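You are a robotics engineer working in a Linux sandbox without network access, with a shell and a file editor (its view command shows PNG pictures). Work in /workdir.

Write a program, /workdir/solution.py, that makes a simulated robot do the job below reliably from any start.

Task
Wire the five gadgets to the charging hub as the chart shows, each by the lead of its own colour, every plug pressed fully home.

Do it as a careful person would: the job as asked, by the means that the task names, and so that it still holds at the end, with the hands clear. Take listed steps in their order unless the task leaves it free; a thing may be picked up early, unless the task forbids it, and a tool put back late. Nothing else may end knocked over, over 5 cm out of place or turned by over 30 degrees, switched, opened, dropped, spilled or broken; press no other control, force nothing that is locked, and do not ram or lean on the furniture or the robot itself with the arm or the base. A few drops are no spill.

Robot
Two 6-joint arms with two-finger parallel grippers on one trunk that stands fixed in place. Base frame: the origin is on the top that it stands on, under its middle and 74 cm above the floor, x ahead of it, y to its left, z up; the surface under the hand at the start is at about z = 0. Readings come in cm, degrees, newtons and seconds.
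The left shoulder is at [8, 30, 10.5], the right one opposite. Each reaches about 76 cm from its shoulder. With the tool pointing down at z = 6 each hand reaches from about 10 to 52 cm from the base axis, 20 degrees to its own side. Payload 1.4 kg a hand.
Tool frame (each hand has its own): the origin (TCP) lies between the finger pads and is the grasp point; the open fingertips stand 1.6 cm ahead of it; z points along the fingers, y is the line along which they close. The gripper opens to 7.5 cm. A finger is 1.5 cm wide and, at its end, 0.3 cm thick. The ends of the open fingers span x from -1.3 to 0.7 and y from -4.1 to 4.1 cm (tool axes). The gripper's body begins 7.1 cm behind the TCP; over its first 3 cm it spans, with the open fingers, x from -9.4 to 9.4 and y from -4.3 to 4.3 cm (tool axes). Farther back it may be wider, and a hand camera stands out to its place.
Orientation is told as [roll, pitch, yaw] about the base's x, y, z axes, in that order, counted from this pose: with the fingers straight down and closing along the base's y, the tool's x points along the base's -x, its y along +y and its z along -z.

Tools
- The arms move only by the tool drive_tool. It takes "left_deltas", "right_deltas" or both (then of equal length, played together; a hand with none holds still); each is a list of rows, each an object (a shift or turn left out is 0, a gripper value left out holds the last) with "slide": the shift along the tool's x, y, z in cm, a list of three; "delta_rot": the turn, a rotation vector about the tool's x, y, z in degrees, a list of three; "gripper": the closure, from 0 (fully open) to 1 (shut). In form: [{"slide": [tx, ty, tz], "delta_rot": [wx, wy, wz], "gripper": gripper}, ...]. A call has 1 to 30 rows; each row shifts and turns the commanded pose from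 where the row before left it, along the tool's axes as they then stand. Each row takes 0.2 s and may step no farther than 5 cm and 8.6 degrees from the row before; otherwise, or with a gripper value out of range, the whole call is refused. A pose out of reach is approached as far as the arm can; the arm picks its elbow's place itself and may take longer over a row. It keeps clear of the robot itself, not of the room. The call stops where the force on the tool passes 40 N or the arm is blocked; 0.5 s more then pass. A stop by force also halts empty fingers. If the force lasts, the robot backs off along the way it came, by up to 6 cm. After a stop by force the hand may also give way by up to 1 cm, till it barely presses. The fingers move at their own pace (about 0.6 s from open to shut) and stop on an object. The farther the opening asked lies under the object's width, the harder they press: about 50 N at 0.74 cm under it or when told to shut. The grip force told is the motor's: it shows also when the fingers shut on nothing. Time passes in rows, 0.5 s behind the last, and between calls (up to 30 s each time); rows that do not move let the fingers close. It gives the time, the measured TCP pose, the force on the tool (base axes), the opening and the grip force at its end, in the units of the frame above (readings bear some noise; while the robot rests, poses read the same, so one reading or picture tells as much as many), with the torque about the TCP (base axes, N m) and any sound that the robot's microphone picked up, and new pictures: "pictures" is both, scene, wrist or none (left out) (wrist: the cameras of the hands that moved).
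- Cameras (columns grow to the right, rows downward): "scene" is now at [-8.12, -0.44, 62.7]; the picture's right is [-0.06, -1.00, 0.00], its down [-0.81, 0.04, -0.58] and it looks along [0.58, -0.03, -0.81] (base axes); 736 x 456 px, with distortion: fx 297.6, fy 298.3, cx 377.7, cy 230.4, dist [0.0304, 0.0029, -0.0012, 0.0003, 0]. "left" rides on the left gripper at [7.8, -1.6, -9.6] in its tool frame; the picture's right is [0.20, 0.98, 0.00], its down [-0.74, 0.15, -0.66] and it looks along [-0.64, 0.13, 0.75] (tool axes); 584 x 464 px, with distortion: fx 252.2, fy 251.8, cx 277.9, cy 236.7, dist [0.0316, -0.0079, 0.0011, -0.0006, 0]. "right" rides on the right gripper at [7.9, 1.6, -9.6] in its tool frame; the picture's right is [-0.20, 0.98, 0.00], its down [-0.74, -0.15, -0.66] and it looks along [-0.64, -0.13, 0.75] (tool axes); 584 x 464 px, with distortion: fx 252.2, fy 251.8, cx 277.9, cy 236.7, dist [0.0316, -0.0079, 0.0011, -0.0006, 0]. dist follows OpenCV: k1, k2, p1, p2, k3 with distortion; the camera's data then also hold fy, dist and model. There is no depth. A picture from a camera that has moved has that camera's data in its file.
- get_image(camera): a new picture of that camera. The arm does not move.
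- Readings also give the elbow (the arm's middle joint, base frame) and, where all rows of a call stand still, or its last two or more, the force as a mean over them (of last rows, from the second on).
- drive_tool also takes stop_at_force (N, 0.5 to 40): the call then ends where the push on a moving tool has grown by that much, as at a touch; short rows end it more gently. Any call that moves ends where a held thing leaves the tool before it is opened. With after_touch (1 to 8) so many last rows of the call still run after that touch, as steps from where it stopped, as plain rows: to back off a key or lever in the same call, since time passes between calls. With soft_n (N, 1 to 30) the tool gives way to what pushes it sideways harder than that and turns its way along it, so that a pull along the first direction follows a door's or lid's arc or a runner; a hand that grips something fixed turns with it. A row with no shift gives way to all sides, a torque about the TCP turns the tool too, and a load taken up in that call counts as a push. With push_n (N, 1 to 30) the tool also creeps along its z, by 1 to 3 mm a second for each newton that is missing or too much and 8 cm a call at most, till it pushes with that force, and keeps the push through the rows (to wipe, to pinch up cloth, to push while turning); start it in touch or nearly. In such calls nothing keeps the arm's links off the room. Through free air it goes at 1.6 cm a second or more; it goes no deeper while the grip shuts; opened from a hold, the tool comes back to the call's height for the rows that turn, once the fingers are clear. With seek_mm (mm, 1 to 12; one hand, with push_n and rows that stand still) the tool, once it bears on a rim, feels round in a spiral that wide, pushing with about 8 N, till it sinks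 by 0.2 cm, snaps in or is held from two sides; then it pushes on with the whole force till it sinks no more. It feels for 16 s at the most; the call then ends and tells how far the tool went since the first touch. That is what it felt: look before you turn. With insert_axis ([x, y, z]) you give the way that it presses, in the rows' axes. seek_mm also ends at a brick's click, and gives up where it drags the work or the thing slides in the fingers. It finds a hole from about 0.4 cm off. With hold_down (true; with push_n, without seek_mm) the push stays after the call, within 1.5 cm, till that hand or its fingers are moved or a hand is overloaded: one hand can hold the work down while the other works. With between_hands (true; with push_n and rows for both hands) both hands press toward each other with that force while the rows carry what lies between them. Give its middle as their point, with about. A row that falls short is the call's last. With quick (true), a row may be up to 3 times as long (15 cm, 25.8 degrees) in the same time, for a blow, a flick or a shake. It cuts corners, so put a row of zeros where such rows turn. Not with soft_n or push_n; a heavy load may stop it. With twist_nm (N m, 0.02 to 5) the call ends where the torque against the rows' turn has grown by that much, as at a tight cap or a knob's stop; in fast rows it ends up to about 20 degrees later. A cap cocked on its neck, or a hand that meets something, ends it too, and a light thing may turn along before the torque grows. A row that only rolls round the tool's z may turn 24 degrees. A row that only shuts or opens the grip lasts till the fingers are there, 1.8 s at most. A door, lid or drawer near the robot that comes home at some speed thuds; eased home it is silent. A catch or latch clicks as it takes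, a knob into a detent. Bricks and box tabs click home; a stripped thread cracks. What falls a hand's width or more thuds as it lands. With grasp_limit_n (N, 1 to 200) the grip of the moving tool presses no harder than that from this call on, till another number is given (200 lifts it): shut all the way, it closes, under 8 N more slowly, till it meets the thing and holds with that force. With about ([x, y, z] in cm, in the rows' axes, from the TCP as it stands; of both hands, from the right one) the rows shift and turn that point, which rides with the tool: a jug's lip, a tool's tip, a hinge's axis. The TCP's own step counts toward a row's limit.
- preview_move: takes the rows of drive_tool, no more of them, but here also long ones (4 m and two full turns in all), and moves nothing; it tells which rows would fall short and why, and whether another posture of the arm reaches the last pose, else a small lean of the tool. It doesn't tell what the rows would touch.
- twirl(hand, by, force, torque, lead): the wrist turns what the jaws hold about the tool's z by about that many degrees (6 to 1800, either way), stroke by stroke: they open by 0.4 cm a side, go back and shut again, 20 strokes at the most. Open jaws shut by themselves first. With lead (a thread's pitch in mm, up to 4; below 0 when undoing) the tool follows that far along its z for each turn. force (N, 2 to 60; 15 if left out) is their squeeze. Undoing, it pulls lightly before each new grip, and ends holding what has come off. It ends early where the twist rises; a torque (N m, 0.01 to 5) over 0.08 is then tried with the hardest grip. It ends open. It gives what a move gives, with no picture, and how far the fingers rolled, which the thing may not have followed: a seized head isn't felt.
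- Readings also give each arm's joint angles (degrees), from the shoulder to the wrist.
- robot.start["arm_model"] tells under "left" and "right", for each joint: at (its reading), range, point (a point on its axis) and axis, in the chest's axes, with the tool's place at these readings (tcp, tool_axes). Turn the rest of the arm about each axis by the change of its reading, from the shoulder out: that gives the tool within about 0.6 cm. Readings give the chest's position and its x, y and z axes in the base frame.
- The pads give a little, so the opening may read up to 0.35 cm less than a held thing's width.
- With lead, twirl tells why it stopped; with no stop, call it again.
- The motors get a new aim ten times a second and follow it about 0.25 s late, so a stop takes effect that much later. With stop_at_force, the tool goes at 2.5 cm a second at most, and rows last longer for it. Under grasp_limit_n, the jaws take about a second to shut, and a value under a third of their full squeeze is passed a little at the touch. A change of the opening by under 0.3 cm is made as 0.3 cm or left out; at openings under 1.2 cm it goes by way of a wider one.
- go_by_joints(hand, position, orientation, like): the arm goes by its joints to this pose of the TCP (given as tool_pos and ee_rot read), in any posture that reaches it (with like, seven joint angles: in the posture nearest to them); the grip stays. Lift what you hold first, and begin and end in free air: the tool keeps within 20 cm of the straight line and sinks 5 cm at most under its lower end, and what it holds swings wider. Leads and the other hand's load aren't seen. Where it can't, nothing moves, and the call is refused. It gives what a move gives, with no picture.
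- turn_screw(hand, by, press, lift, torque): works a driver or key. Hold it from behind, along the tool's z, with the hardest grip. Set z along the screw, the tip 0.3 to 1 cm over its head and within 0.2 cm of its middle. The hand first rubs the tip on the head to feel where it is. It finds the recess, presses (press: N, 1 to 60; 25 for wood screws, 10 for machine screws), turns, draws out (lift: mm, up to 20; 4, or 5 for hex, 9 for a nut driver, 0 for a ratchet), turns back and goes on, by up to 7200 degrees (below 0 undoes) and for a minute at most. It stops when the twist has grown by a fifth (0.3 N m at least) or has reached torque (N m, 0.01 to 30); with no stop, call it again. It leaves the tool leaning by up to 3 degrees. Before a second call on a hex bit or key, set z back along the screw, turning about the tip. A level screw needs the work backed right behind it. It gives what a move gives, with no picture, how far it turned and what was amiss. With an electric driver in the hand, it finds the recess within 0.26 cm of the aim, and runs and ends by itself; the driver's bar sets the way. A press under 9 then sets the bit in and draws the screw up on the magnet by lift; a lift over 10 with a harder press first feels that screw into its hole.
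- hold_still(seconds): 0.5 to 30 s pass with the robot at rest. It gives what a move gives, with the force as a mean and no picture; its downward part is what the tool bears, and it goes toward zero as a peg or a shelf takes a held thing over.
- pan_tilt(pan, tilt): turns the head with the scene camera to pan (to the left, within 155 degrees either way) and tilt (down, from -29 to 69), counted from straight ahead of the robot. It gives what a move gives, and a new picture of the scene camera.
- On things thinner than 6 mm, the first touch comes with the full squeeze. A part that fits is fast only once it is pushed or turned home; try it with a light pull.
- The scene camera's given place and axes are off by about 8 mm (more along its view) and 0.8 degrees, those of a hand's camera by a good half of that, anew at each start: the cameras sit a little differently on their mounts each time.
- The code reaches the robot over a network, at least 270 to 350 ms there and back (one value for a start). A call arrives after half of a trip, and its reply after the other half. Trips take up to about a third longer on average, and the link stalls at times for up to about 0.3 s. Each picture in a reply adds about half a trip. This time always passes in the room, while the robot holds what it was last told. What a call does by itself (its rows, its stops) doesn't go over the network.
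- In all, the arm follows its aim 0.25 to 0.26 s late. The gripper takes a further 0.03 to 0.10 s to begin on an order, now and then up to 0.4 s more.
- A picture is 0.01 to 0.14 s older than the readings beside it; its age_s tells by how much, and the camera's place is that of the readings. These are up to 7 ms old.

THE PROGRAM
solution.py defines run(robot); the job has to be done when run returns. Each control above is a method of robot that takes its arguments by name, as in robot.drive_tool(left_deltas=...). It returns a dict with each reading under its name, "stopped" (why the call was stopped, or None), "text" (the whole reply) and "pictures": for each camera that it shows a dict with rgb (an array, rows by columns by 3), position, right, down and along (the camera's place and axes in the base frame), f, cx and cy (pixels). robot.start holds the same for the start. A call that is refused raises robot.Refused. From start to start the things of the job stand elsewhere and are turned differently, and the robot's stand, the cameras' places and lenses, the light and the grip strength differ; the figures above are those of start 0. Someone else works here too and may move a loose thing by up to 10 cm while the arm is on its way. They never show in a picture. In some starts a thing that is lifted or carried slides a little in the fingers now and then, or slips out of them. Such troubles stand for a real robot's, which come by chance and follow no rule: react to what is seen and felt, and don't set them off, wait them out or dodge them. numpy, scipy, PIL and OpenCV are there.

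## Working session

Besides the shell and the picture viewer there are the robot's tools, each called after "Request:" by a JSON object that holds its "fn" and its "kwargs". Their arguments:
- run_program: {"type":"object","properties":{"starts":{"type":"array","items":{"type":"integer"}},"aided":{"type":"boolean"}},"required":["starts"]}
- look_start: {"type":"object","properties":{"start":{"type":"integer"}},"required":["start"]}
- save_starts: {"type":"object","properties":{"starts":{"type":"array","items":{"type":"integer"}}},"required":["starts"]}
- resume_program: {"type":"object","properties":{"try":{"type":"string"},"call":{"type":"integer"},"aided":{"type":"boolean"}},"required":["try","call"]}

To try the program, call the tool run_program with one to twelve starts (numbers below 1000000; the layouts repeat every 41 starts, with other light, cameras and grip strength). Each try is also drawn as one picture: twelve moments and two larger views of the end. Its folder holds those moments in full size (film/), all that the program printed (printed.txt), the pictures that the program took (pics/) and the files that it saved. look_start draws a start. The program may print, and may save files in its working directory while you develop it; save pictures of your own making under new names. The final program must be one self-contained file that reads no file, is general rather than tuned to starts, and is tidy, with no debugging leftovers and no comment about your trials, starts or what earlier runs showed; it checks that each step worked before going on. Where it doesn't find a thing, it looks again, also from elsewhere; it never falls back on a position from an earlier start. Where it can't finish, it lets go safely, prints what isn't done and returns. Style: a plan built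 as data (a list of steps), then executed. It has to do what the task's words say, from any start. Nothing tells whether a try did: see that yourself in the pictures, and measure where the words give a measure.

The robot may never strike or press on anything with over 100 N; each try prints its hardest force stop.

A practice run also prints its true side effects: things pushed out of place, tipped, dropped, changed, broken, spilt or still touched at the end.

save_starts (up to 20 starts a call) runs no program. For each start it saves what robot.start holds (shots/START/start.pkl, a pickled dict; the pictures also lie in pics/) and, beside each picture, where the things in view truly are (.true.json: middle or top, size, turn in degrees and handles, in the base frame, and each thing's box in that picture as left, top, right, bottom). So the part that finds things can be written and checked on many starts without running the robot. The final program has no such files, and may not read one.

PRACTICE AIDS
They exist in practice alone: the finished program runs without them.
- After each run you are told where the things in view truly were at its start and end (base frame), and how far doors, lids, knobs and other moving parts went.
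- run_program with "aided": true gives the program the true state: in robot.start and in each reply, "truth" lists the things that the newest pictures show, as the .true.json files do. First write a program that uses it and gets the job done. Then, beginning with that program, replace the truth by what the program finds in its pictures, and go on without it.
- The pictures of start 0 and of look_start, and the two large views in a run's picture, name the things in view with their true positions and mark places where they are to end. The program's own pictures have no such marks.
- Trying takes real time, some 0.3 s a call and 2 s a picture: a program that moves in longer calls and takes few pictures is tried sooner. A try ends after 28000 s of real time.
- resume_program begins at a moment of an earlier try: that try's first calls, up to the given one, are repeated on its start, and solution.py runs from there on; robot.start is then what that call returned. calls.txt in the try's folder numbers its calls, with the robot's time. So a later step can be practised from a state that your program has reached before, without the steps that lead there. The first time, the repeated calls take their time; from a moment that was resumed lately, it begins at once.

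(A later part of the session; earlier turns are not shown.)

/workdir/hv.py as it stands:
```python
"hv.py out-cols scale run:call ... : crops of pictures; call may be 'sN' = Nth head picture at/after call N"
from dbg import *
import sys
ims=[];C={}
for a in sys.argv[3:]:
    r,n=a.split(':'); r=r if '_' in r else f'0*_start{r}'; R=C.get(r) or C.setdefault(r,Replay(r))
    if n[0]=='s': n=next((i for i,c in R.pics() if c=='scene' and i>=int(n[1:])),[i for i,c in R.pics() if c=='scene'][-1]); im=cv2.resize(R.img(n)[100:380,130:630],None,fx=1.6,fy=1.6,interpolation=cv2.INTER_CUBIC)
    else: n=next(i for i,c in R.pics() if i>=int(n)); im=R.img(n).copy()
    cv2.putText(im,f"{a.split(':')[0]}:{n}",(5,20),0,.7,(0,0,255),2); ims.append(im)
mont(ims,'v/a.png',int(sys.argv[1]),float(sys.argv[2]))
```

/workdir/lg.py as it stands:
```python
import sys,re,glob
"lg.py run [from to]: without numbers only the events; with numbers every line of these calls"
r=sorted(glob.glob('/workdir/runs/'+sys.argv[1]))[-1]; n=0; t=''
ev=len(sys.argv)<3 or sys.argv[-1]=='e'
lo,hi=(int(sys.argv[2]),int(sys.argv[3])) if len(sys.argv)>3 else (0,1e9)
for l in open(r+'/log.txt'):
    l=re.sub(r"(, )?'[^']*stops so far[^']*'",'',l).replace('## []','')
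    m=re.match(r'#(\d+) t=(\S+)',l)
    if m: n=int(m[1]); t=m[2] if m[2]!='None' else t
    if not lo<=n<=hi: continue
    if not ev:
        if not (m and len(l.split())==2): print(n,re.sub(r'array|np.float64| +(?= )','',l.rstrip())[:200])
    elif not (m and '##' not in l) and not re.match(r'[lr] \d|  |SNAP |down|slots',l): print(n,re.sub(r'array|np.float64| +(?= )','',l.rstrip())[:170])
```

```bash
cd /workdir && python3 lg.py 025_start163 182 190; echo; python3 lg.py 025_start161 100 106; echo; python3 lg.py 025_start161 282 295; echo; python3 lg.py 025_start150 168 172
```

```text
182 r 10 [ 28.11 -29.97 59.48] [-2.6 0.1 -1.1 -0.3 -2.1 1.2] [-0.4 -1.2 -3.3] 3.0
182 SNAP 182
183 #183 t=484.8 pan_tilt scene
183  gadget red [48.49 33.27 -0.28] 0.56 [ 0.02 -0.08 -4.21]
183  gadget blue [47.07 19.85 -2.15] 0.75 [0.55 0.04 0.08]
183  gadget white [ 48.23 -11.79 -0.16] 0.72 [ 0.46 -0. 2.24]
183  gadget yellow [ 47.48 -23.3 0.54] 0.65 [-0.02 -0.13 1.36]
183  gadget green [ 47.12 -35.26 1.32] 0.5 [-0.1 -0.1 -9.52]
183  plugs red [([22.8, 27.1, 65.6], 1.0, 1.69), ([26.8, 24.8, 57.4], 0.85, 1.26)]
183  plugs blue [([29.7, 33.6, 93.2], 1.0, 2.12), ([34.1, 33.8, 88.1], 0.93, 1.71)]
183  plugs white [([16.8, 9.0, 130.6], 1.0, 2.19), ([20.3, 11.5, 128.9], 1.0, 1.72)]
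183  plugs yellow [([16.1, 1.6, 117.6], 1.0, 1.85), ([20.8, -1.6, 135.3], 1.0, 1.49)]
183 STATE blue [34.12 33.81 88.09] False 0.13 False False [29.66 33.61 93.2 ]
183 LAY blue gadget [ 32.99 15.77 184.09] left 0 {'gadget': ([37.35, 40.56, 24.58]), 'hub': ([35.18, 44.46, 29.69])} 6.0198594662368246
184 l 10 [32.4 29.94 31.06] [-0.7 0.1 1.5 0. -0.3 -0.2] [-0.4 0.4 1.5] 6.5
185 l 7 [33.49 15.7 7.72] [-0.7 0.4 0.6 -0. 0.1 -0.6] [-1. 1.3 -0.1] 2.03
186 l 3 [33.93 15.64 5.43] [-0.3 3.3 3. -2.5 1.8 -0.2] [-3.9 -0.7 14.7] 2.04
187 l 1 [33.95 15.76 5.32] [ 0.5 4. 2.9 -2.4 2.3 0.6] [-5.2 -0.2 18.2] 2.04
188 l 1 [34. 15.71 5.28] [ 0.6 4.6 3. -2.3 2.6 0.6] [-5.7 -0.4 18.6] 2.04
189 l 8 [34.18 15.62 4.63] [ 0.7 6.8 4.2 -4. 3.2 0.6] [-12.1 0.1 25.2] 2.04
189 down [ 1.24 -0.14 3.03] [-12.1 0.1 25.2]
190 l 1 [34.31 15.63 4.56] [ 0.6 7. 3.8 -3.3 3.3 0.9] [-11.3 1.1 25.4] 0.0
190 width 0.0 0.4
190  raise the fingers have not closed on the blue cord alone
190 TROUBLE the fingers have not closed on the blue cord alone

100 l 30 [23.97 6.37 32.89] [ 0.5 0.6 -0.8 -0.3 0.5 0.9] [-1.1 -0.1 -2.7] 0.13
101 l 30 [31.07 11.21 28.03] [-0.1 -0.5 0.5 0.1 -0.2 -0.4] [-1.3 0.6 0.1] 0.11
102 l 26 [ 8.76 10.47 2.68] [-0.1 -0.2 0.5 -0.3 -0.3 -0.3] [ 1.2 -0.9 1. ] 0.13
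103 l 2 [ 8.68 10.67 1.83] [-0.1 0.2 0.7 -0.5 -0. -0.1] [ 0.3 -0.4 1.2] 0.13
104 l 1 [ 8.68 10.68 1.8 ] [-0.2 0.1 0.7 -0.5 -0.1 -0.1] [-0.1 0. 1.5] 2.02
105 l 4 [ 8.71 10.36 8.33] [ 0.2 -1.2 -0.3 0.4 0.4 0.4] [ 0.2 -0.5 -1.6] 2.02
105  raise the left arm has no free way
105 TROUBLE the left arm has no free way
106 l 1 [ 8.67 10.41 8.58] [ 0.1 -0.5 -0.2 0.1 0.2 0.3] [-0.4 -0.2 1.2] 3.61

282 #282 t=757.8 pan_tilt scene
282  gadget red [48.7 73.3 -0.08] 0.6 [ 0.05 -0.58 -1.04]
282  gadget blue [47.42 60.49 0.97] 0.67 [ 0.27 -0.04 1.66]
282  gadget white [48.41 27.93 -0.79] 0.67 [0.19 0.39 3.25]
282  gadget yellow [47.6 17.75 -0.04] 0.73 [-0.04 -0.07 -3.18]
282  gadget green [47.3 4.05 0.49] 0.57 [ 0.04 -0.12 -0.94]
282  plugs red [([10.0, 75.2, 83.2], 0.95, 1.69), ([14.5, 74.1, 74.9], 0.78, 1.17)]
282  plugs yellow [([28.2, 13.7, 80.3], 0.82, 1.6), ([25.5, 19.6, 133.1], 0.3, 1.8)]
282 LAY yellow gadget [ 15.84 -4.62 347.29] right 20 {'gadget': ([34.55, 20.62, 15. ]), 'hub': ([33.41, 24.87, 15. ])} 1.9338874232991403
283 r 10 [ 32.67 -30.4 29.94] [-0.3 0.4 0.5 0.4 -0.4 0.2] [0.9 1.5 1.3] 1.6
284 r 23 [16.48 -4.54 7.97] [ 0.2 0.5 0.3 0.2 -0.4 -0.6] [ 0.4 -0.7 0.7] 1.99
285 r 3 [16.38 -4.63 3.36] [-0.1 0.6 0.4 -0.1 0.3 -0.6] [0.6 1.7 1.5] 1.99
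286 r 1 [16.39 -4.83 3.32] [-0.2 0.2 -0.2 -0. -0.1 -0.3] [ 0. 0.5 -0.9] 1.99
287 r 4 [16.5 -4.68 1.67] [-0.2 0.4 1. -0.9 -0.1 0.2] [0.2 1.2 3.6] 1.99
287 down [ 0.03 0.08 -0.07] [0.2 1.2 3.6]
288 r 1 [16.54 -4.53 1.63] [-0.1 0.4 0.9 -0.4 0.1 0.2] [0.8 1.4 3.5] 0.15
288 width 0.15 0.4
289 r 30 [19.91 -0.52 30.61] [-0.2 0.4 -0.6 -0.1 0.5 0.5] [ 0.6 0.5 -0.3] 0.15
290 r 30 [27.89 18.7 24.14] [ 0.2 -0.9 0.7 -0.4 0.2 0.3] [2.5 3.3 2.7] 0.15
291 r 23 [ 9.96 14.49 2.25] [ 0.5 -0.9 0.8 -0.7 0.4 0.5] [-0.2 5.1 -0.1] 0.15
292 #292 t=795.6 ## ["right hand out of reach, approached as far as the arm can: row 1 (row 1: the arm would meet the robot's body; short by 0.5 cm and 0.0 degrees)"]
292 r 1 [ 9.94 14.49 2.25] [ 0.8 -1. 1.9 -2.2 0.5 0.8] [0.8 2.6 0. ] 0.15
292  raise the right arm stopped: it fell short
292 TROUBLE the right arm stopped: it fell short
293 #293 t=796.7 ## ["right hand out of reach, approached as far as the arm can: row 1 (row 1: the arm would meet the robot's body; short by 0.9 cm and 0.0 degrees)"]
293 r 2 [ 9.94 14.49 2.25] [ 0.1 0.8 1.6 -1.8 -0. 0.1] [-0.1 3.4 -0.5] 0.15
293  raise the right arm stopped: it fell short
294 r 1 [ 9.94 14.49 2.25] [0. 0. 0. 0. 0. 0.] [ 0.5 3.7 -0.3] 1.74
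295 r 4 [ 9.94 14.7 9.42] [-0.1 0.8 -0.7 0.6 -0.1 -0.2] [-0.7 -2.6 -1.5] 1.74
295 STEP plug the yellow lead into port 2

168 r 10 [ 26.71 -29.87 61.03] [-1.5 -0.4 -0.3 -0.6 -1.6 0.5] [ 0. -0.8 -1. ] 2.6
168 SNAP 168
169 #169 t=458.5 pan_tilt scene
169  gadget red [48.62 33.73 -0.55] 0.61 [ 0.01 -0.21 -2.64]
169  gadget blue [47.27 21.31 0.13] 0.77 [ 0.31 0.24 -2.22]
169  gadget white [ 48.33 -11.35 0.15] 0.64 [ 0.04 -0.15 0.81]
169  gadget yellow [ 47.53 -22.41 0.13] 0.73 [ 0.04 -0.08 2.09]
169  gadget green [ 47.24 -33.97 -0.03] 0.56 [-0.17 0.11 0.39]
169  plugs red [([32.2, 43.3, 122.2], 1.0, 2.07), ([36.0, 45.7, 120.7], 0.78, 1.61)]
169  plugs blue [([31.5, 28.4, 75.0], 1.0, 1.96), ([35.8, 27.0, 70.5], 0.93, 1.64)]
169  plugs yellow [([32.9, -33.1, 28.3], 1.0, 2.21), ([39.8, -45.0, -102.9], 0.18, 0.86), ([29.1, -29.1, 100.1], -0.09, 1.37)]
169  plugs green [([32.1, -29.7, 66.4], 0.47, 1.78), ([26.9, -49.0, -73.2], -0.1, 0.78)]
169 TAKE green hub [ 32.13 -29.69 66.43] right
170 r 10 [ 32.67 -30.13 31.11] [ 0.7 -0.2 1.7 -0.3 0.5 0.2] [-0.3 -0.3 0.1] 2.6
171 #171 t=468.1 right
171 r 11 [ 31.03 -32.3 8.11] [-0. 0.5 0.6 -0.8 -0.8 0. ] [0.4 0.5 1.5] 3.28
171 close look [ 32.13 -29.69 66.43] [([0.19, 2.68, -8.64], 1.0, 2.04)]
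171  colour there 1472 0.08399252
171  raise the green plug is no longer where it was
171 TROUBLE the green plug is no longer where it was
172 r 1 [ 31.06 -32.31 8.07] [ 0.2 0.3 0.6 -0.8 -0.5 0.2] [-0.1 -0.4 1.3] 4.88
```

```bash
cd /workdir && python3 hv.py 3 0.8 025_start163:s182 025_start163:s191 025_start161:s281 025_start161:s295 025_start150:s168 025_start150:171
```

```text
(no output)
```

View /workdir/v/a.png

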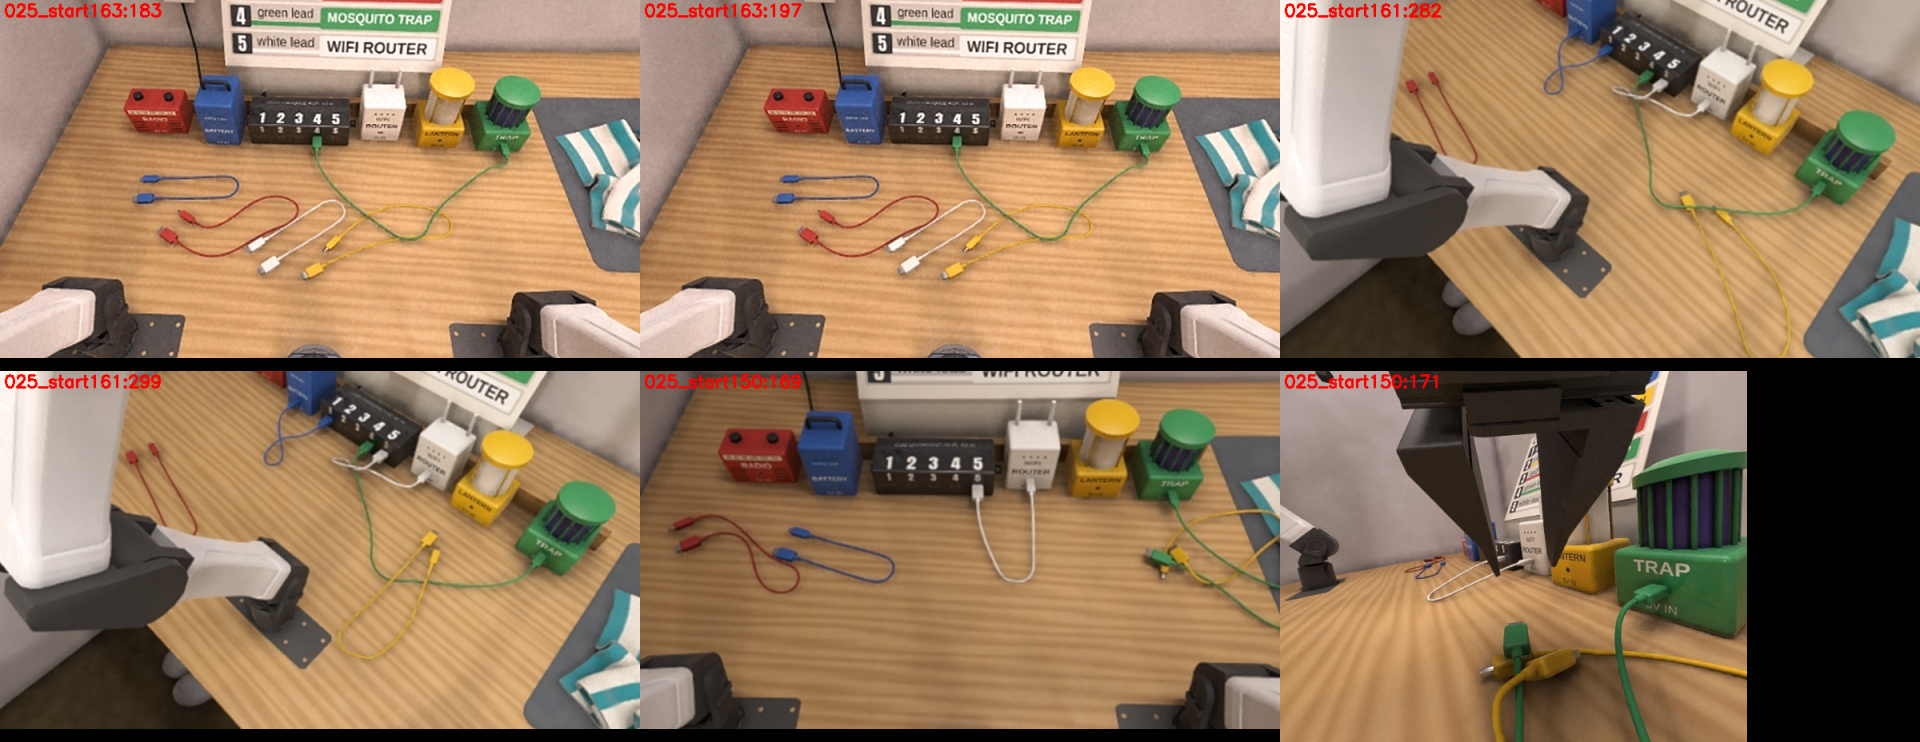

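```bash
cd /workdir && python3 hv.py 3 0.8 025_start155:s40 025_start155:s56 025_start155:s78 025_start155:s100 025_start155:s138 025_start155:s600 025_start152:s50 025_start152:s123 025_start152:s136; python3 lg.py 025_start155 56 140 e | cut -c1-150 | head -70
```

```text
59 STEP stand the gadgets against the rail
60 PUSH red [46.6 33.18 -4.65] [48.42 33.35 0. ] left
62 check_gadget red [ 0.28 -0.09] 0.4 14080
65 pushed [ 0.77 -0. 0.6 ] 8.85682452681983
66 PUSH white [ 47.14 -12.63 -8.76] [ 48.17 -12.28 0. ] right
71 check_gadget white [0.48 0.01] 0.89 11618
74 pushed [0.82 0.13 0.66] 7.85302747659664
79 CARRY yellow [ 44.65 -23.37 44.96] [ 43.32 -25.4 0. ] right [ 0.78 -0.45 -0.42]
81 check_gadget yellow [0.21 0.26] 0.64 26001
85 gadget width 6.14 [-0.02 -0.13 0.05]
86 weight 3.92493386438004 [-0.78 -0.09 0.46]
87 weight 6.0281811791814475 [-0.78 -0.09 0.53]
88 weight 6.687087195275029 [-0.21 -0.06 1.68]
93 PUSH yellow [ 43.32 -25.4 0. ] [ 47.32 -25.4 0. ] right
94 check_gadget yellow [ 0.03 -0.47] 0.54 12159
97 pushed [ 0.14 -0.16 -0.23] 9.074273577620966
102 PUSH yellow [ 46.14 -25.39 15.35] [ 47.32 -25.97 0. ] right
104 check_gadget yellow [ 0.3 -0.43] 0.68 9357
107 pushed [0.22 0.12 0.17] 9.068399606083917
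112 PUSH yellow [ 46.91 -24.68 13.12] [ 47.32 -25.33 0. ] right
114 check_gadget yellow [ 0.38 -0.15] 0.61 9798
117 pushed [ 0.27 -0.01 0.16] 7.9628465164487565
122 PUSH yellow [ 46.91 -24.64 13.08] [ 47.32 -25.29 0. ] right
124 check_gadget yellow [ 0.18 -0.03] 0.63 9893
127 pushed [ 0.25 -0.04 0.27] 8.964148258065686
132 PUSH yellow [ 46.88 -24.59 15.84] [ 47.32 -25.37 0. ] right
134 check_gadget yellow [ 0.28 -0.04] 0.6 10011
137 pushed [0.31 0.05 0.26] 8.656590729894274
138 TROUBLE the gadgets do not stand against the rail
140 STEP stand the gadgets against the rail
```

View /workdir/v/a.png

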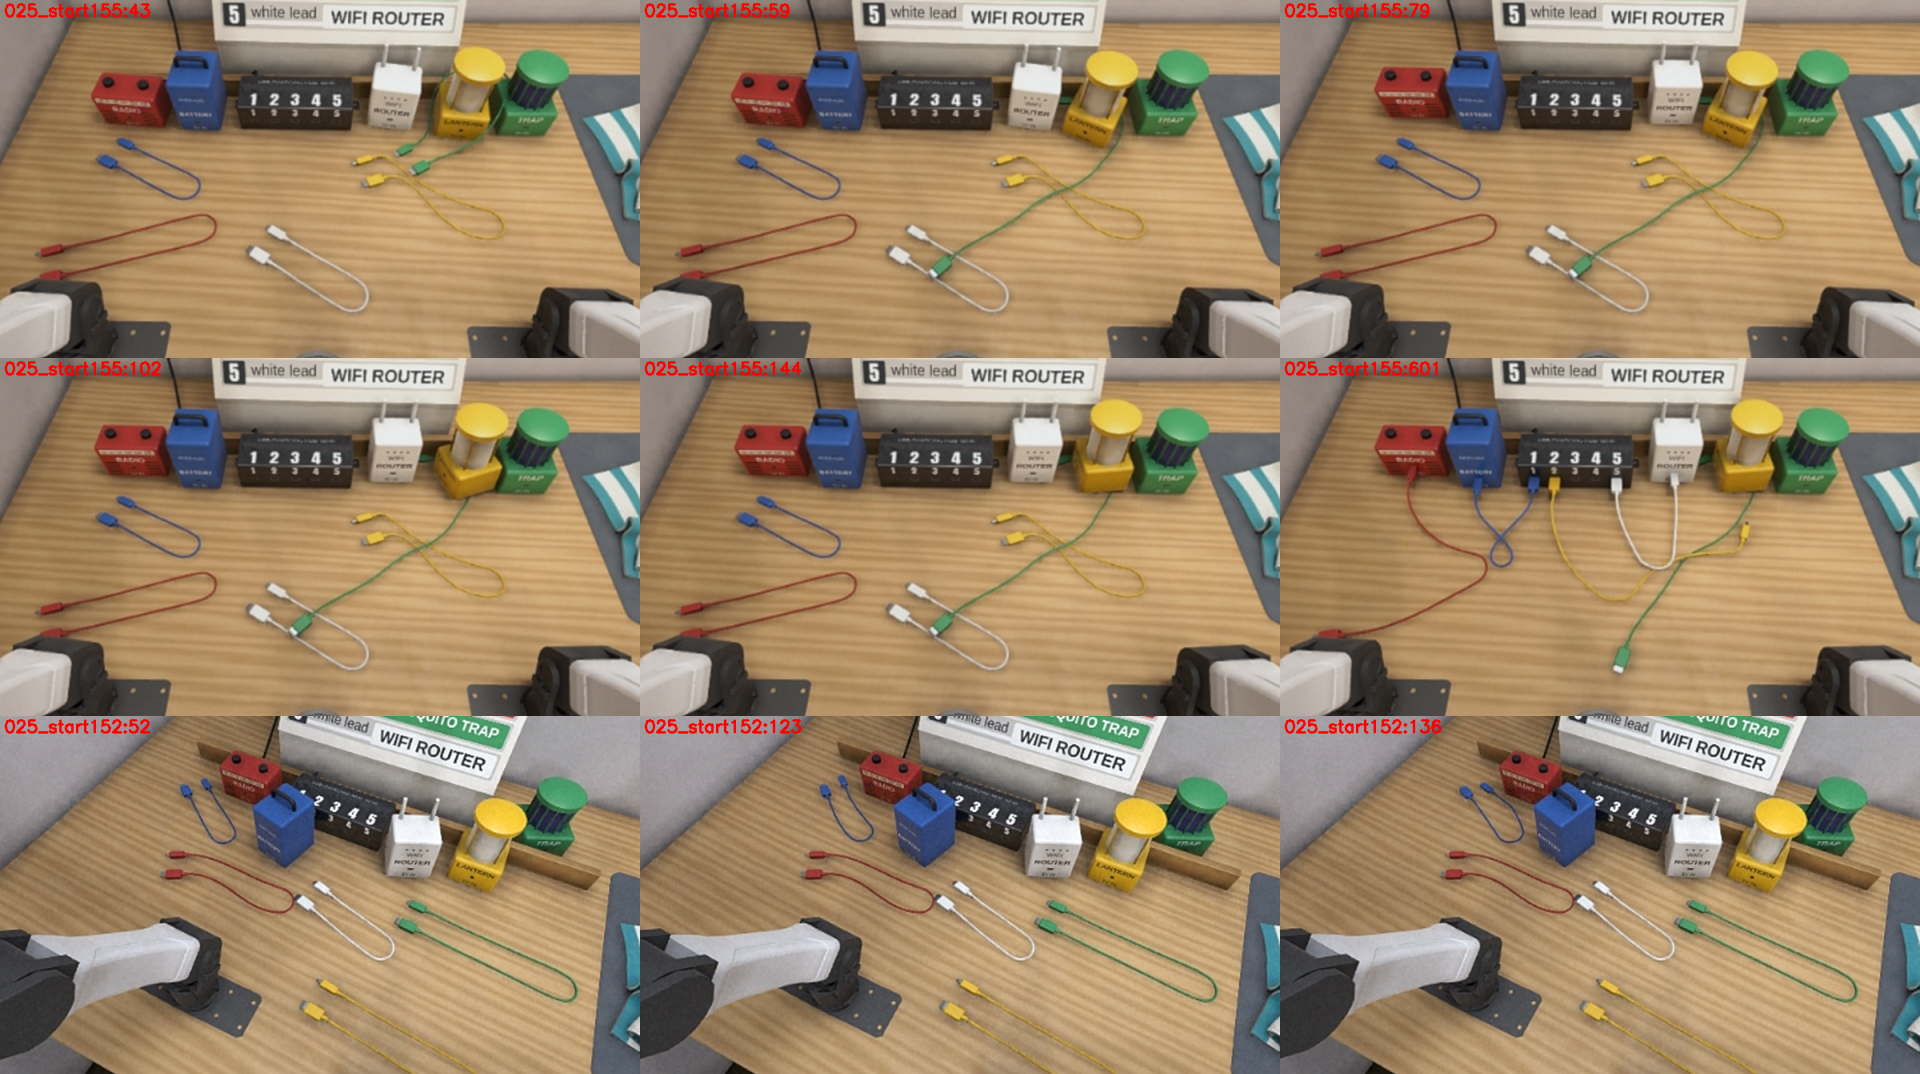

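```bash
cd /workdir && python3 lg.py 025_start152 124 137 | cut -c1-150 | grep -v gadget; grep -n "calibrated" -A3 runs/025_start152/log.txt | cut -c1-400; grep -n "^hub" runs/025_start152/log.txt
```

```text
124 #124 t=325.1 pan_tilt scene
124  plugs red [([21.6, 46.7, 118.0], 1.0, 1.86), ([25.5, 48.9, 115.9], 0.82, 1.5)]
124  plugs blue [([41.9, 57.3, 39.4], 1.0, 1.87), ([45.7, 55.9, 52.0], 0.96, 1.52)]
124  plugs white [([27.4, 22.9, 74.5], 1.0, 2.13), ([31.6, 21.6, 72.7], 1.0, 1.82)]
124  plugs yellow [([15.1, 12.9, 83.4], 1.0, 1.34), ([10.5, 13.3, 85.8], 1.0, 1.81)]
124  plugs green [([30.7, 5.6, 86.9], 1.0, 1.78), ([35.1, 5.3, 88.2], 0.68, 1.48)]
124 slots {'blue': ([47.13, 40.57, 0. ]), 'red': ([48.38, 50.37, 0. ]), 'white': ([48.13, 7.93, 0. ]), 'yellow': ([47.28, -2.69, 0. ]), 'green': ([ 46
125 l 10 [32.46 30.09 31.75] [ 0. 0.3 0.6 0.3 0.1 -0.4] [-0.8 -0.3 -1. ] 1.62
126 l 11 [39.9 48.39 8.19] [ 0.1 0.8 0.5 -0.6 -0.6 -0.6] [ 0. -0.6 1.4] 2.02
127 l 3 [39.89 48.38 3.25] [ 0.2 0.7 0.6 -0.8 -0. -0.1] [0.8 0.1 1.2] 2.02
128 l 3 [39.83 48.36 1.37] [ 0.2 0.8 0.3 -0.6 -0. 0.3] [ 0.2 -0.6 1.5] 2.02
128 down [-0.03 -0.05 -0.28] [ 0.2 -0.6 1.5]
129 l 1 [39.83 48.36 1.37] [ 0.2 0.8 0.3 -0.6 -0. 0.3] [ 0.2 -1.4 1. ] 0.0
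129 width 0.0 0.4
129  raise the fingers have not closed on the blue cord alone
130 l 1 [39.86 48.3 1.37] [ 0.1 0.1 -0.2 -0.1 -0.1 -0.1] [-1.6 -0.4 -0.3] 0.0
131 l 1 [39.93 48.32 1.43] [ 0.1 0.1 -0.1 -0.1 -0.1 0.1] [ 0. 1. -0.1] 1.6
132 l 4 [39.85 48.28 8.41] [ 0.1 -0.4 -0.9 0.4 -0.1 -0.1] [-0.2 0.6 -1.3] 1.6
133 #133 t=347.8 ## ['heard: thud']
133 l 12 [32.72 30.32 31.1 ] [-0.3 -0.1 -0.4 0.8 0.6 0.4] [1.1 0.6 0.7] 1.6
134 #134 t=349.0 go_by_joints
135 l 10 [24.67 29.84 62.51] [ 0.4 -0.2 -0.1 -1.1 0.2 0.1] [-0.4 -1.8 1.2] 1.6
135 SNAP 135
136 #136 t=353.2 pan_tilt scene
136  plugs red [([21.6, 46.7, 118.1], 1.0, 1.85), ([25.6, 48.9, 112.7], 0.76, 1.46)]
136  plugs blue [([41.1, 57.2, 67.2], 1.0, 1.97), ([44.0, 54.2, 71.8], 0.91, 1.66)]
136  plugs white [([27.3, 22.9, 75.5], 1.0, 2.17), ([31.6, 21.6, 71.7], 1.0, 1.82)]
136  plugs yellow [([15.1, 12.9, 84.1], 1.0, 1.35), ([10.6, 13.3, 85.8], 1.0, 1.82)]
136  plugs green [([30.7, 5.6, 86.2], 1.0, 1.78), ([35.0, 5.3, 90.1], 0.72, 1.48)]
136  raise no arm gets at the hub's socket for the blue lead
136 TROUBLE no arm gets at the hub's socket for the blue lead
136 STEP plug the green lead into the mosquito trap
136 SNAP 136
137 #137 t=360.5 pan_tilt scene
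137  plugs red [([21.5, 46.7, 119.7], 1.0, 1.89), ([25.5, 48.9, 115.5], 0.81, 1.51)]
137  plugs blue [([41.0, 57.3, 70.6], 1.0, 2.0), ([44.0, 54.2, 71.8], 0.91, 1.68)]
137  plugs white [([27.4, 22.9, 74.3], 1.0, 2.15), ([31.5, 21.6, 72.2], 1.0, 1.82)]
137  plugs yellow [([15.0, 12.9, 85.6], 1.0, 1.35), ([10.6, 13.3, 84.1], 1.0, 1.81)]
137  plugs green [([30.7, 5.6, 86.2], 1.0, 1.78), ([35.1, 5.3, 87.3], 0.69, 1.49)]
137 SNAP 137
81:calibrated [1406 1621 1789 1235 1190  941  938  996  835  645  859  873 1588  634 1207 1495 1651  610 1329  473  167 1090 1550] [-0.09  0.76 -0.43  0.01 -0.82 -1.19] [ 0.    0.48 -0.17 -1.95  0.58  0.73 -0.03 -0.07 -0.06 -0.09  0.22  0.16 -0.75  0.22 -0.44  0.19 -0.48] [-0.77  0.95 -0.07  0.22 -2.23  1.18  0.24  0.04 -0.07  0.21  0.28 -0.15 -0.03 -0.3  -0.26 -0.16 -0.82]
82-hub [47.23 24.57  0.  ] [ 1.71 -0.41  0.  ] 0.76679724
83-STEP find the gadgets and the leads
84-SNAP 40
82:hub [47.23 24.57  0.  ] [ 1.71 -0.41  0.  ] 0.76679724
```

```bash
cd /workdir && cat parts/p3_things.py
```

```text
# ---------------------------------------------------------------- the things and how they look

def block(x0, x1, width, z0, z1):
    return np.array(list(itertools.product((x0, x1), (-width / 2, width / 2), (z0, z1))), float)


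def drum(radius, z0, z1):
    return np.array([radius * along(a) + z * UP for a in range(0, 360, 30) for z in (z0, z1)])


@dataclass(frozen=True)
class Face:
    """A printed side of a thing.  Its marks are (text, y, height on the side, width, height, ink)."""
    origin: tuple
    up: tuple
    width: float
    marks: tuple  # ink is above 0 if lighter than the ground, below 0 if darker


@dataclass(frozen=True)
class Body:
    """A thing with sockets.  Its x runs from the face, through its middle, to its back."""
    name: str
    depth: float
    width: float
    height: float
    solids: tuple  # the parts that have its colour
    socket: str
    lettering: tuple
    socket_ys: tuple = (0.0,)
    cord: int = 0  # the length of its lead between the plugs

    @property
    def face(self):
        sockets = tuple((text, y, SOCKET_HEIGHT, *look) for y in self.socket_ys for text, *look in SOCKET_MARKS[self.socket])
        return Face((-self.depth / 2, 0, 0), (0, 0, 1), self.width, self.lettering + sockets)


@dataclass(frozen=True)
class PlugShape:
    """A plug.  Its x runs toward the metal tip and is 0 at the front of the handle."""
    width: float
    height: float
    length: float
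    tip: float
    tip_width: float


SOCKET_HEIGHT = 2.8
RAIL_HEIGHT = 4.0
HUB_TAB = 1.9  # how far the tabs that hold the hub stand out from its sides
PORT_OFFSETS = {1: 7.2, 2: 3.6, 3: 0.0, 4: -3.6, 5: -7.2}
SOCKET_MARKS = {"wide": (("box", 1.5, 0.75, 0.5), ("box", 1.32, 0.57, 0.0)),
                "flat": (("box", 1.1, 0.5, 0.4), ("box", 0.88, 0.32, -0.7)),
                "round": (("dot", 0.8, 0.8, 0.4), ("dot", 0.58, 0.58, -0.7))}
PLUGS = {"wide": PlugShape(1.8, 1.0, 2.7, 0.9, 1.2),
         "flat": PlugShape(1.4, 0.9, 2.7, 0.7, 0.8),
         "round": PlugShape(1.2, 1.1, 2.7, 1.0, 0.55)}
HUB = Body("hub", 7.8, 19.6, 5.8, (block(-3.9, 3.9, 19.6, 0, 5.8),), "wide",
           tuple((str(n), y, 4.8, 0.6 if n == 1 else 0.95, 1.65, 1) for n, y in PORT_OFFSETS.items()),
           tuple(PORT_OFFSETS.values()))
HUB_TOP = Face((0, 0, HUB.height), (1, 0, 0), HUB.width,
               (("USB CHARGING HUB  60 W", 0, 2.4, 13.7, 0.8, 0.8),
                *((str(n), y, -1.7, 1.0 if n == 1 else 1.5, 2.8, 1) for n, y in PORT_OFFSETS.items())))
GADGETS = {
    "red": Body("pocket radio", 6.0, 11.0, 8.5, (block(-3, 3, 11, 0, 7.5),), "round",
                (("RADIO", 0, 4.68, 4.83, 1.12, 1), ("5V IN", 0, 1.17, 2.4, 0.75, 1), ("box", 0, 6.47, 9.28, 1.0, 0.8),
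                 *(("box", y, 1.2 + 0.5 * k, 2.4, 0.18, -0.6) for y in (-3.5, 3.5) for k in range(7))), cord=46),
    "blue": Body("battery pack", 8.5, 7.2, 13.8, (block(-4.25, 4.25, 7.2, 0, 11.2),), "flat",
                 (("BATTERY", 0, 4.68, 5.55, 0.92, 1), ("5V IN", 0, 1.17, 2.4, 0.75, 1), ("40000 mAh", 0, 8.17, 4.2, 0.62, 0.7)),
                 cord=32),
    "white": Body("wifi router", 6.5, 8.0, 14.5, (block(-3.25, 3.25, 8, 0, 9.7),), "flat",
                  (("ROUTER", 0, 4.67, 6.08, 1.08, -1), ("5V IN", 0, 1.17, 2.4, 0.75, -0.7), ("WIFI", 0, 6.67, 2.62, 0.92, -0.7),
                   *(("dot", y, 8.02, 0.43, 0.43, -0.8) for y in (1.53, 0.42, -0.71, -1.83))), cord=32),
    "yellow": Body("emergency lantern", 8.2, 8.2, 15.0, (block(-4.1, 4.1, 8.2, 0, 5.8), drum(3.9, 13.2, 14.4)), "round",
                   (("LANTERN", 0, 4.66, 6.25, 0.92, -1), ("5V IN", 0, 1.17, 2.4, 0.75, -0.7)), cord=48),
    "green": Body("mosquito trap", 8.8, 8.8, 13.5, (block(-4.4, 4.4, 8.8, 0, 5.8), drum(3.9, 11.7, 12.9)), "flat",
                  (("TRAP", 0, 4.67, 4.35, 1.15, 1), ("5V IN", 0, 1.17, 2.4, 0.75, 1)), cord=52)}

WOOD = np.array([0.8, 0.56])  # the table's green and blue as shares of its red
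# Colours as multiples of the table's own colour, which cancels the light and the camera's cast.
TINTS = {"red": (0.8, 0.33, 0.44), "blue": (0.28, 0.55, 1.35), "green": (0.45, 1.05, 0.97),
         "yellow": (1.3, 1.3, 0.55), "white": (1.2, 1.42, 1.92)}
# The share of its colour that a thin cord keeps in a head view.
CORD_LEVELS = {"red": 0.25, "blue": 0.35, "green": 0.25, "yellow": 0.45, "white": 0.6}


def placed(points, pose):
    return points @ rz(pose[2]).T + [pose[0], pose[1], 0]


def ramp(value, low, high):
    return np.clip((value - low) / (high - low), 0, 1)


def shares_against(relative):
    light = relative.mean(2)
    chroma = (relative - light[..., None]) / (light[..., None] + 0.03)
    shares = {}
    for colour, tint in TINTS.items():
        direction = np.array(tint, np.float32) / np.float32(np.mean(tint)) - 1
        size = np.linalg.norm(direction)
        toward = chroma @ (direction / size)
        aside = np.sqrt(np.maximum((chroma ** 2).sum(2) - toward ** 2, 0))
        shares[colour] = ramp(toward - 1.7 * np.maximum(aside - 0.04, 0), 0, size) * ramp(light, 0.12, 0.25)
    strong = np.max([shares[colour] for colour in TINTS if colour != "white"], 0)
    shares["grey"] = shares["white"] * (1 - ramp(shares["blue"], 0.5, 0.75))
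    shares["white"] = shares["grey"] * ramp(relative[..., 0], 0.45, 0.75)
    shares["bright white"] = shares["grey"] * ramp(relative[..., 0], 0.85, 1.05)
    brown = np.maximum(chroma[..., 0] - chroma[..., 2], 0)
    shares["dark"] = (1 - ramp(light + brown, 0.5, 0.65)) * (1 - ramp(strong, 0.4, 0.7))
    return {name: share.astype(np.float32) for name, share in shares.items()}


def colour_shares(view, centre, radius):
    """For each colour, how much of it every pixel holds.  The table round the centre is the reference."""
    steps = np.linspace(-radius, radius, 70)
    grid = plane_grid(np.array([centre[0], centre[1], 0]), along(0), along(90), steps, steps)
    table = view.sample(grid)[view.shows(grid, 2)].astype(np.float32)
    table = table[(abs(table[:, 1:] - table[:, :1] * WOOD) < table[:, :1] * [0.12, 0.17]).all(1) & (table[:, 0] > 55)]
    if len(table) < 20:
        raise Trouble("the table is not in the picture")
    relative = view.rgb / np.median(table, axis=0)
    smooth = cv2.blur(relative, (3, 3))
    bare = (np.ptp(smooth, axis=2) < 0.16 * smooth.mean(2)) & (smooth.mean(2) > 0.45)
    bare = cv2.erode(bare.astype(np.float32), np.ones((5, 5)))
    nearby = (cv2.GaussianBlur(relative * bare[..., None], (0, 0), 14) + 0.05) / (
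        cv2.GaussianBlur(bare, (0, 0), 14)[..., None] + 0.05)
    shares = shares_against(relative / nearby)
    blurred = shares_against(cv2.GaussianBlur(relative / nearby, (0, 0), 0.8))
    return shares | {colour + " cord": cv2.morphologyEx(np.minimum(blurred[colour] / level, 1), cv2.MORPH_CLOSE, np.ones((3, 3)))
                     for colour, level in CORD_LEVELS.items()}


def evidence(shares, colour):
    """+1 where a pixel has the colour, -1 where it shows bare table, 0 where something else may hide it."""
    other = np.max([shares[name] for name in (*TINTS, "dark") if name != colour], 0)
    own = ramp(shares[colour], 0.3, 0.7) if colour in ("white", "blue") else ramp(shares[colour], 0.2, 0.55)
    return own - (1 - own) * (1 - ramp(other, 0.35, 0.7))


def covered(view, solids, grow=0):
    """The pixels that these convex solids cover."""
    mask = np.zeros(view.rgb.shape[:2], np.uint8)
    for solid in solids:
        pixels = view.project(solid)
        pixels = pixels[pixels[:, 0] > -999]
        if len(pixels) > 2:
            cv2.fillConvexPoly(mask, cv2.convexHull(np.round(pixels).astype(np.int32)), 1)
    return cv2.dilate(mask, np.ones((2 * grow + 1,) * 2, np.uint8)) > 0


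class Outline:
    """Sums a map over the outline of a convex solid, smoothly in the solid's place."""

    STEPS = (np.arange(24) + 0.5) / 24

    def __init__(self, view, values):
        self.view = view
        self.rows = np.cumsum(values, 1, dtype=np.float32) - values / 2
        self.rows[[0, -1]] = 0

    def total(self, solid):
        corners = cv2.convexHull(self.view.project(solid).astype(np.float32))[:, 0]
        edges = np.roll(corners, -1, 0) - corners
        points = (corners[:, None] + edges[:, None] * self.STEPS[:, None]).astype(np.float32)
        sums = cv2.remap(self.rows, points, None, cv2.INTER_LINEAR, borderMode=cv2.BORDER_REPLICATE)
        return float(sums.mean(1) @ edges[:, 1])


def best_fit(score, start, steps, rounds=120):
    start = np.array(start, float)
    result = minimize(lambda x: -score(x), start, method="Nelder-Mead",
                      options={"initial_simplex": np.vstack([start, start + np.diag(steps)]), "maxfev": rounds})
    return result.x, -result.fun


def fit_outlines(parts, pose, steps):
    """The pose on the table at which the parts, each (Outline, solid), cover most of their colours."""
    return best_fit(lambda p: sum(outline.total(placed(solid, p)) for outline, solid in parts), pose, steps)


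def area(view, solid):
    return cv2.contourArea(cv2.convexHull(view.project(solid).astype(np.float32)))


def find_body(view, values, body, x_range, y_range):
    """The pose of the hub or a gadget in a head view, or None."""
    xs, ys = np.arange(*x_range), np.arange(*y_range)
    inner = np.vstack([solid.mean(0) + (solid - solid.mean(0)) * k for solid in body.solids for k in (0.4, 0.8)])
    score = np.mean([view.sample(plane_grid(point, along(0), along(90), xs, ys), values) for point in inner], 0)
    row, column = np.unravel_index(score.argmax(), score.shape)
    outline = Outline(view, values)
    parts = [(outline, solid) for solid in body.solids]
    if body is HUB:
        place, total = best_fit(lambda p: outline.total(placed(body.solids[0], (*p, 0))), (xs[column], ys[row]), (1, 1))
        pose = np.r_[place, 0.0]
    else:
        pose, total = max((fit_outlines(parts, (xs[column], ys[row], h), (1, 1, 8)) for h in (-25, 0, 25)),
                          key=lambda fit: fit[1])
        if abs(body.depth - body.width) < 0.5:
            pose[2] = (pose[2] + 45) % 90 - 45
    share = total / sum(area(view, placed(solid, pose)) for solid in body.solids)
    return pose if share > (0.25 if body is HUB else 0.1) else None


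def plug_solids(shape):
    """Handle, metal tip and cord sleeve of a plug that lies on the table."""
    middle = shape.height / 2
    return (block(-shape.length, 0, shape.width - 0.1, 0.08, shape.height - 0.03),
            block(0.15, shape.tip, shape.tip_width, middle - 0.2, middle + 0.2),
            block(-shape.length - 0.7, -shape.length - 0.15, 0.45, middle - 0.2, middle + 0.2))


def plug_kernel(cell):
    """Answers to a plug's handle in a map from above: filled, and bare on either side."""
    steps = np.arange(-round(3 / cell), round(3 / cell) + 1) * cell
    x, y = np.meshgrid(abs(steps), abs(steps))
    handle = (x < 1.3) & (y < 0.6)
    beside = (x < 2.2) & (y > 1.3) & (y < 1.9)
    return handle / handle.sum() - 0.8 * beside / beside.sum()


@dataclass
class Sighting:
    """A plug as one picture shows it."""
    pose: np.ndarray
    quality: float  # about 1 for a clear plug with a lead behind it
    breadth: float  # the width of its handle

    @property
    def middle(self):
        return self.pose[:2] - 1.35 * along(self.pose[2])[:2]


def lead_behind(view, cord, middle, heading):
    """How plainly a lead runs back from a handle with this middle and heading."""
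    steps = np.arange(0.6, 2.9, 0.25)
    lines = np.array([[middle - 1.9 * along(heading) - step * along(heading + bend) + rise * step * UP for step in steps]
                      for bend in range(-30, 31, 6) for rise in (-0.1, 0.2)])
    return np.sort(view.sample(lines, cord), 1)[:, :6].mean(1).max()


def fit_plug(view, shares, colour, shape, hidden, middle, heading):
    """Fits a plug to the handle that shows at this place, trying both ways along this heading."""
    own, cord = (np.where(hidden, np.float32(0), shares[name]) for name in (colour, colour + " cord"))
    inside = plane_grid(middle, along(heading), along(heading + 90), np.linspace(-1, 1, 9), np.linspace(-0.4, 0.4, 5))
    level = max(np.median(view.sample(inside, own)), 0.3)
    coloured = Outline(view, np.where(hidden, -0.3, 2 * np.minimum(own / level, 1) - 1))
    metal = Outline(view, shares["grey"] - 0.4 - (own if colour != "white" else 0))
    handle, tip, sleeve = plug_solids(shape)
    leads = {way: lead_behind(view, cord, middle, way) for way in (heading, heading + 180)}
    fits = []
    for way in (way for way in leads if leads[way] > max(leads.values()) - 0.45):
        pose, total = fit_outlines([(coloured, handle), (metal, tip)], (*(middle + 1.35 * along(way))[:2], way), (0.3, 0.3, 8))
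        size, centre = area(view, placed(handle, pose)), placed(np.array([-1.35, 0, 0.5]), pose)
        lead = lead_behind(view, cord, centre, pose[2])
        fits.append(((total + coloured.total(placed(sleeve, pose))) / size + 0.35 * lead, total / size, lead, pose, centre))
    _, filled, lead, pose, centre = max(fits, key=lambda fit: fit[0])
    section = view.sample(plane_grid(centre, along(pose[2]), along(pose[2] + 90),
                                     np.linspace(-0.8, 0.8, 9), np.arange(-1.6, 1.65, 0.1)), own / level)
    quality = min(filled / 0.6, 1) * (0.5 + 0.5 * min(lead / 0.5, 1))
    if colour == "blue":  # a white plug in the shade is bluish
        quality *= ramp(level, 0.4, 0.6)
    sighting = Sighting(np.array([*pose[:2], wrap(pose[2])]), quality, 0.1 * np.median(section.sum(0)) * level ** 0.5)
    sighting.debug = level, np.median(view.sample(inside, shares["white"])), [round(float(f[0]), 2) for f in fits]  #DEV
    return sighting


def find_plugs(view, shares, colour, shape, hidden, x_range, y_range, cell, count):
    """The likeliest plugs of one colour that lie on the table, best first."""
    xs, ys = np.arange(*x_range, cell), np.arange(*y_range, cell)
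    above = view.sample(plane_grid(0.6 * UP, along(0), along(90), xs, ys),
                        shares["bright white" if colour == "white" else colour] * ~hidden)
    kernel = plug_kernel(cell).astype(np.float32)
    centre = (len(kernel) - 1) / 2
    headings = np.arange(0, 180, 15)
    scores = np.array([cv2.filter2D(above, -1, cv2.warpAffine(
        kernel, cv2.getRotationMatrix2D((centre, centre), -float(h), 1), kernel.shape)) for h in headings])
    best = scores.max(0)
    found = []
    for _ in range(count):
        row, column = np.unravel_index(best.argmax(), best.shape)
        strength = best[row, column]
        if strength < 0.2:
            break
        cv2.circle(best, (int(column), int(row)), int(1.5 / cell), 0, -1)
        sighting = fit_plug(view, shares, colour, shape, hidden, np.array([xs[column], ys[row], 0.5]),
                            headings[scores[:, row, column].argmax()])
        sighting.quality *= min(strength / 0.4, 1)
        if all(distance(sighting.middle, other.middle) > 1.1 for other in found):
            found.append(sighting)
    return sorted(found, key=lambda sighting: -sighting.quality)


def find_wall(view, shares, hub):
    """The y at which the table ends on the left, or at which the view does."""
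    ys = np.arange(hub[1] + 25, hub[1] + 70, 0.5)
    grid = plane_grid(np.zeros(3), along(90), along(0), ys, np.arange(15.0, 70))
    bare = (view.sample(grid, np.max([shares[name] for name in (*TINTS, "grey", "dark")], 0), outside=1) < 0.3).mean(0)
    return ys[bare > 0.2].max() if (bare > 0.2).any() else ys[0]


def read_chart(view, shares, hub):
    """The port of each colour: the chart has one row a port, each with a bar in the lead's colour."""
    grid = plane_grid(np.array([hub[0] + HUB.depth, hub[1], 0]), along(90), ry(30) @ UP,
                      np.arange(45, -45, -0.25), np.arange(55, 3, -0.25))
    bars = {}
    for colour in ("red", "blue", "green", "yellow"):
        filled = cv2.blur(view.sample(grid, np.maximum(evidence(shares, colour), 0)), (90, 15))[:-28]
        if filled.max() < 0.15:
            return None
        bars[colour] = np.unravel_index(filled.argmax(), filled.shape)
    order = sorted(bars, key=bars.get)
    rows, columns = np.array([bars[colour] for colour in order]).T
    gaps = np.diff(rows)
    if np.ptp(columns) > 25 or gaps.min() < 12:
        return None
    if gaps.max() > 1.5 * gaps.min():
        order.insert(gaps.argmax() + 1, "white")
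    else:  # the white row is the first or the last: it is where one more number tag stands
        grey = cv2.GaussianBlur(view.sample(grid).mean(2).astype(np.float32), (0, 0), 2)
        middle = int(np.median(columns))

        def tag_strip(row):
            return cv2.getRectSubPix(grey, (60, 21), (middle - 105.0, float(row)))

        usual = np.mean([tag_strip(row) for row in rows], 0)
        above, below = (cv2.matchTemplate(tag_strip(row), usual, cv2.TM_CCOEFF_NORMED).item()
                        for row in (rows[0] - gaps.mean(), rows[-1] + gaps.mean()))
        order.insert(0 if above > below else 4, "white")
    return {colour: port for port, colour in enumerate(order, 1)}


def body_hull(body, pose):
    return placed(block(-body.depth / 2, body.depth / 2, body.width, 0, body.height), pose)


def rail_x(hub):
    return hub[0] + HUB.depth / 2 + 0.25


def rail_solid(hub):
    return block(rail_x(hub), rail_x(hub) + 1, 100, 0, RAIL_HEIGHT) + [0, hub[1], 0]


def find_gadget(view, shares, colour, hub):
    values = evidence(shares, colour)
    values[covered(view, [rail_solid(hub)]) & (values < 0)] = 0
    rows, columns = np.mgrid[:values.shape[0], :values.shape[1]]
    floor = view.on_level(np.c_[columns.ravel(), rows.ravel()], 0).reshape(*values.shape, 3)
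    if colour == "white":  # the chart's stand and the walls are white as well
        values[(floor[..., 0] > rail_x(hub) + 4) | (abs(floor[..., 1] - hub[1]) > 46)] = 0
    return find_body(view, values, GADGETS[colour], (hub[0] - 24, hub[0] + (5 if colour == "white" else 22)),
                     (hub[1] - 56, hub[1] + 48))
```

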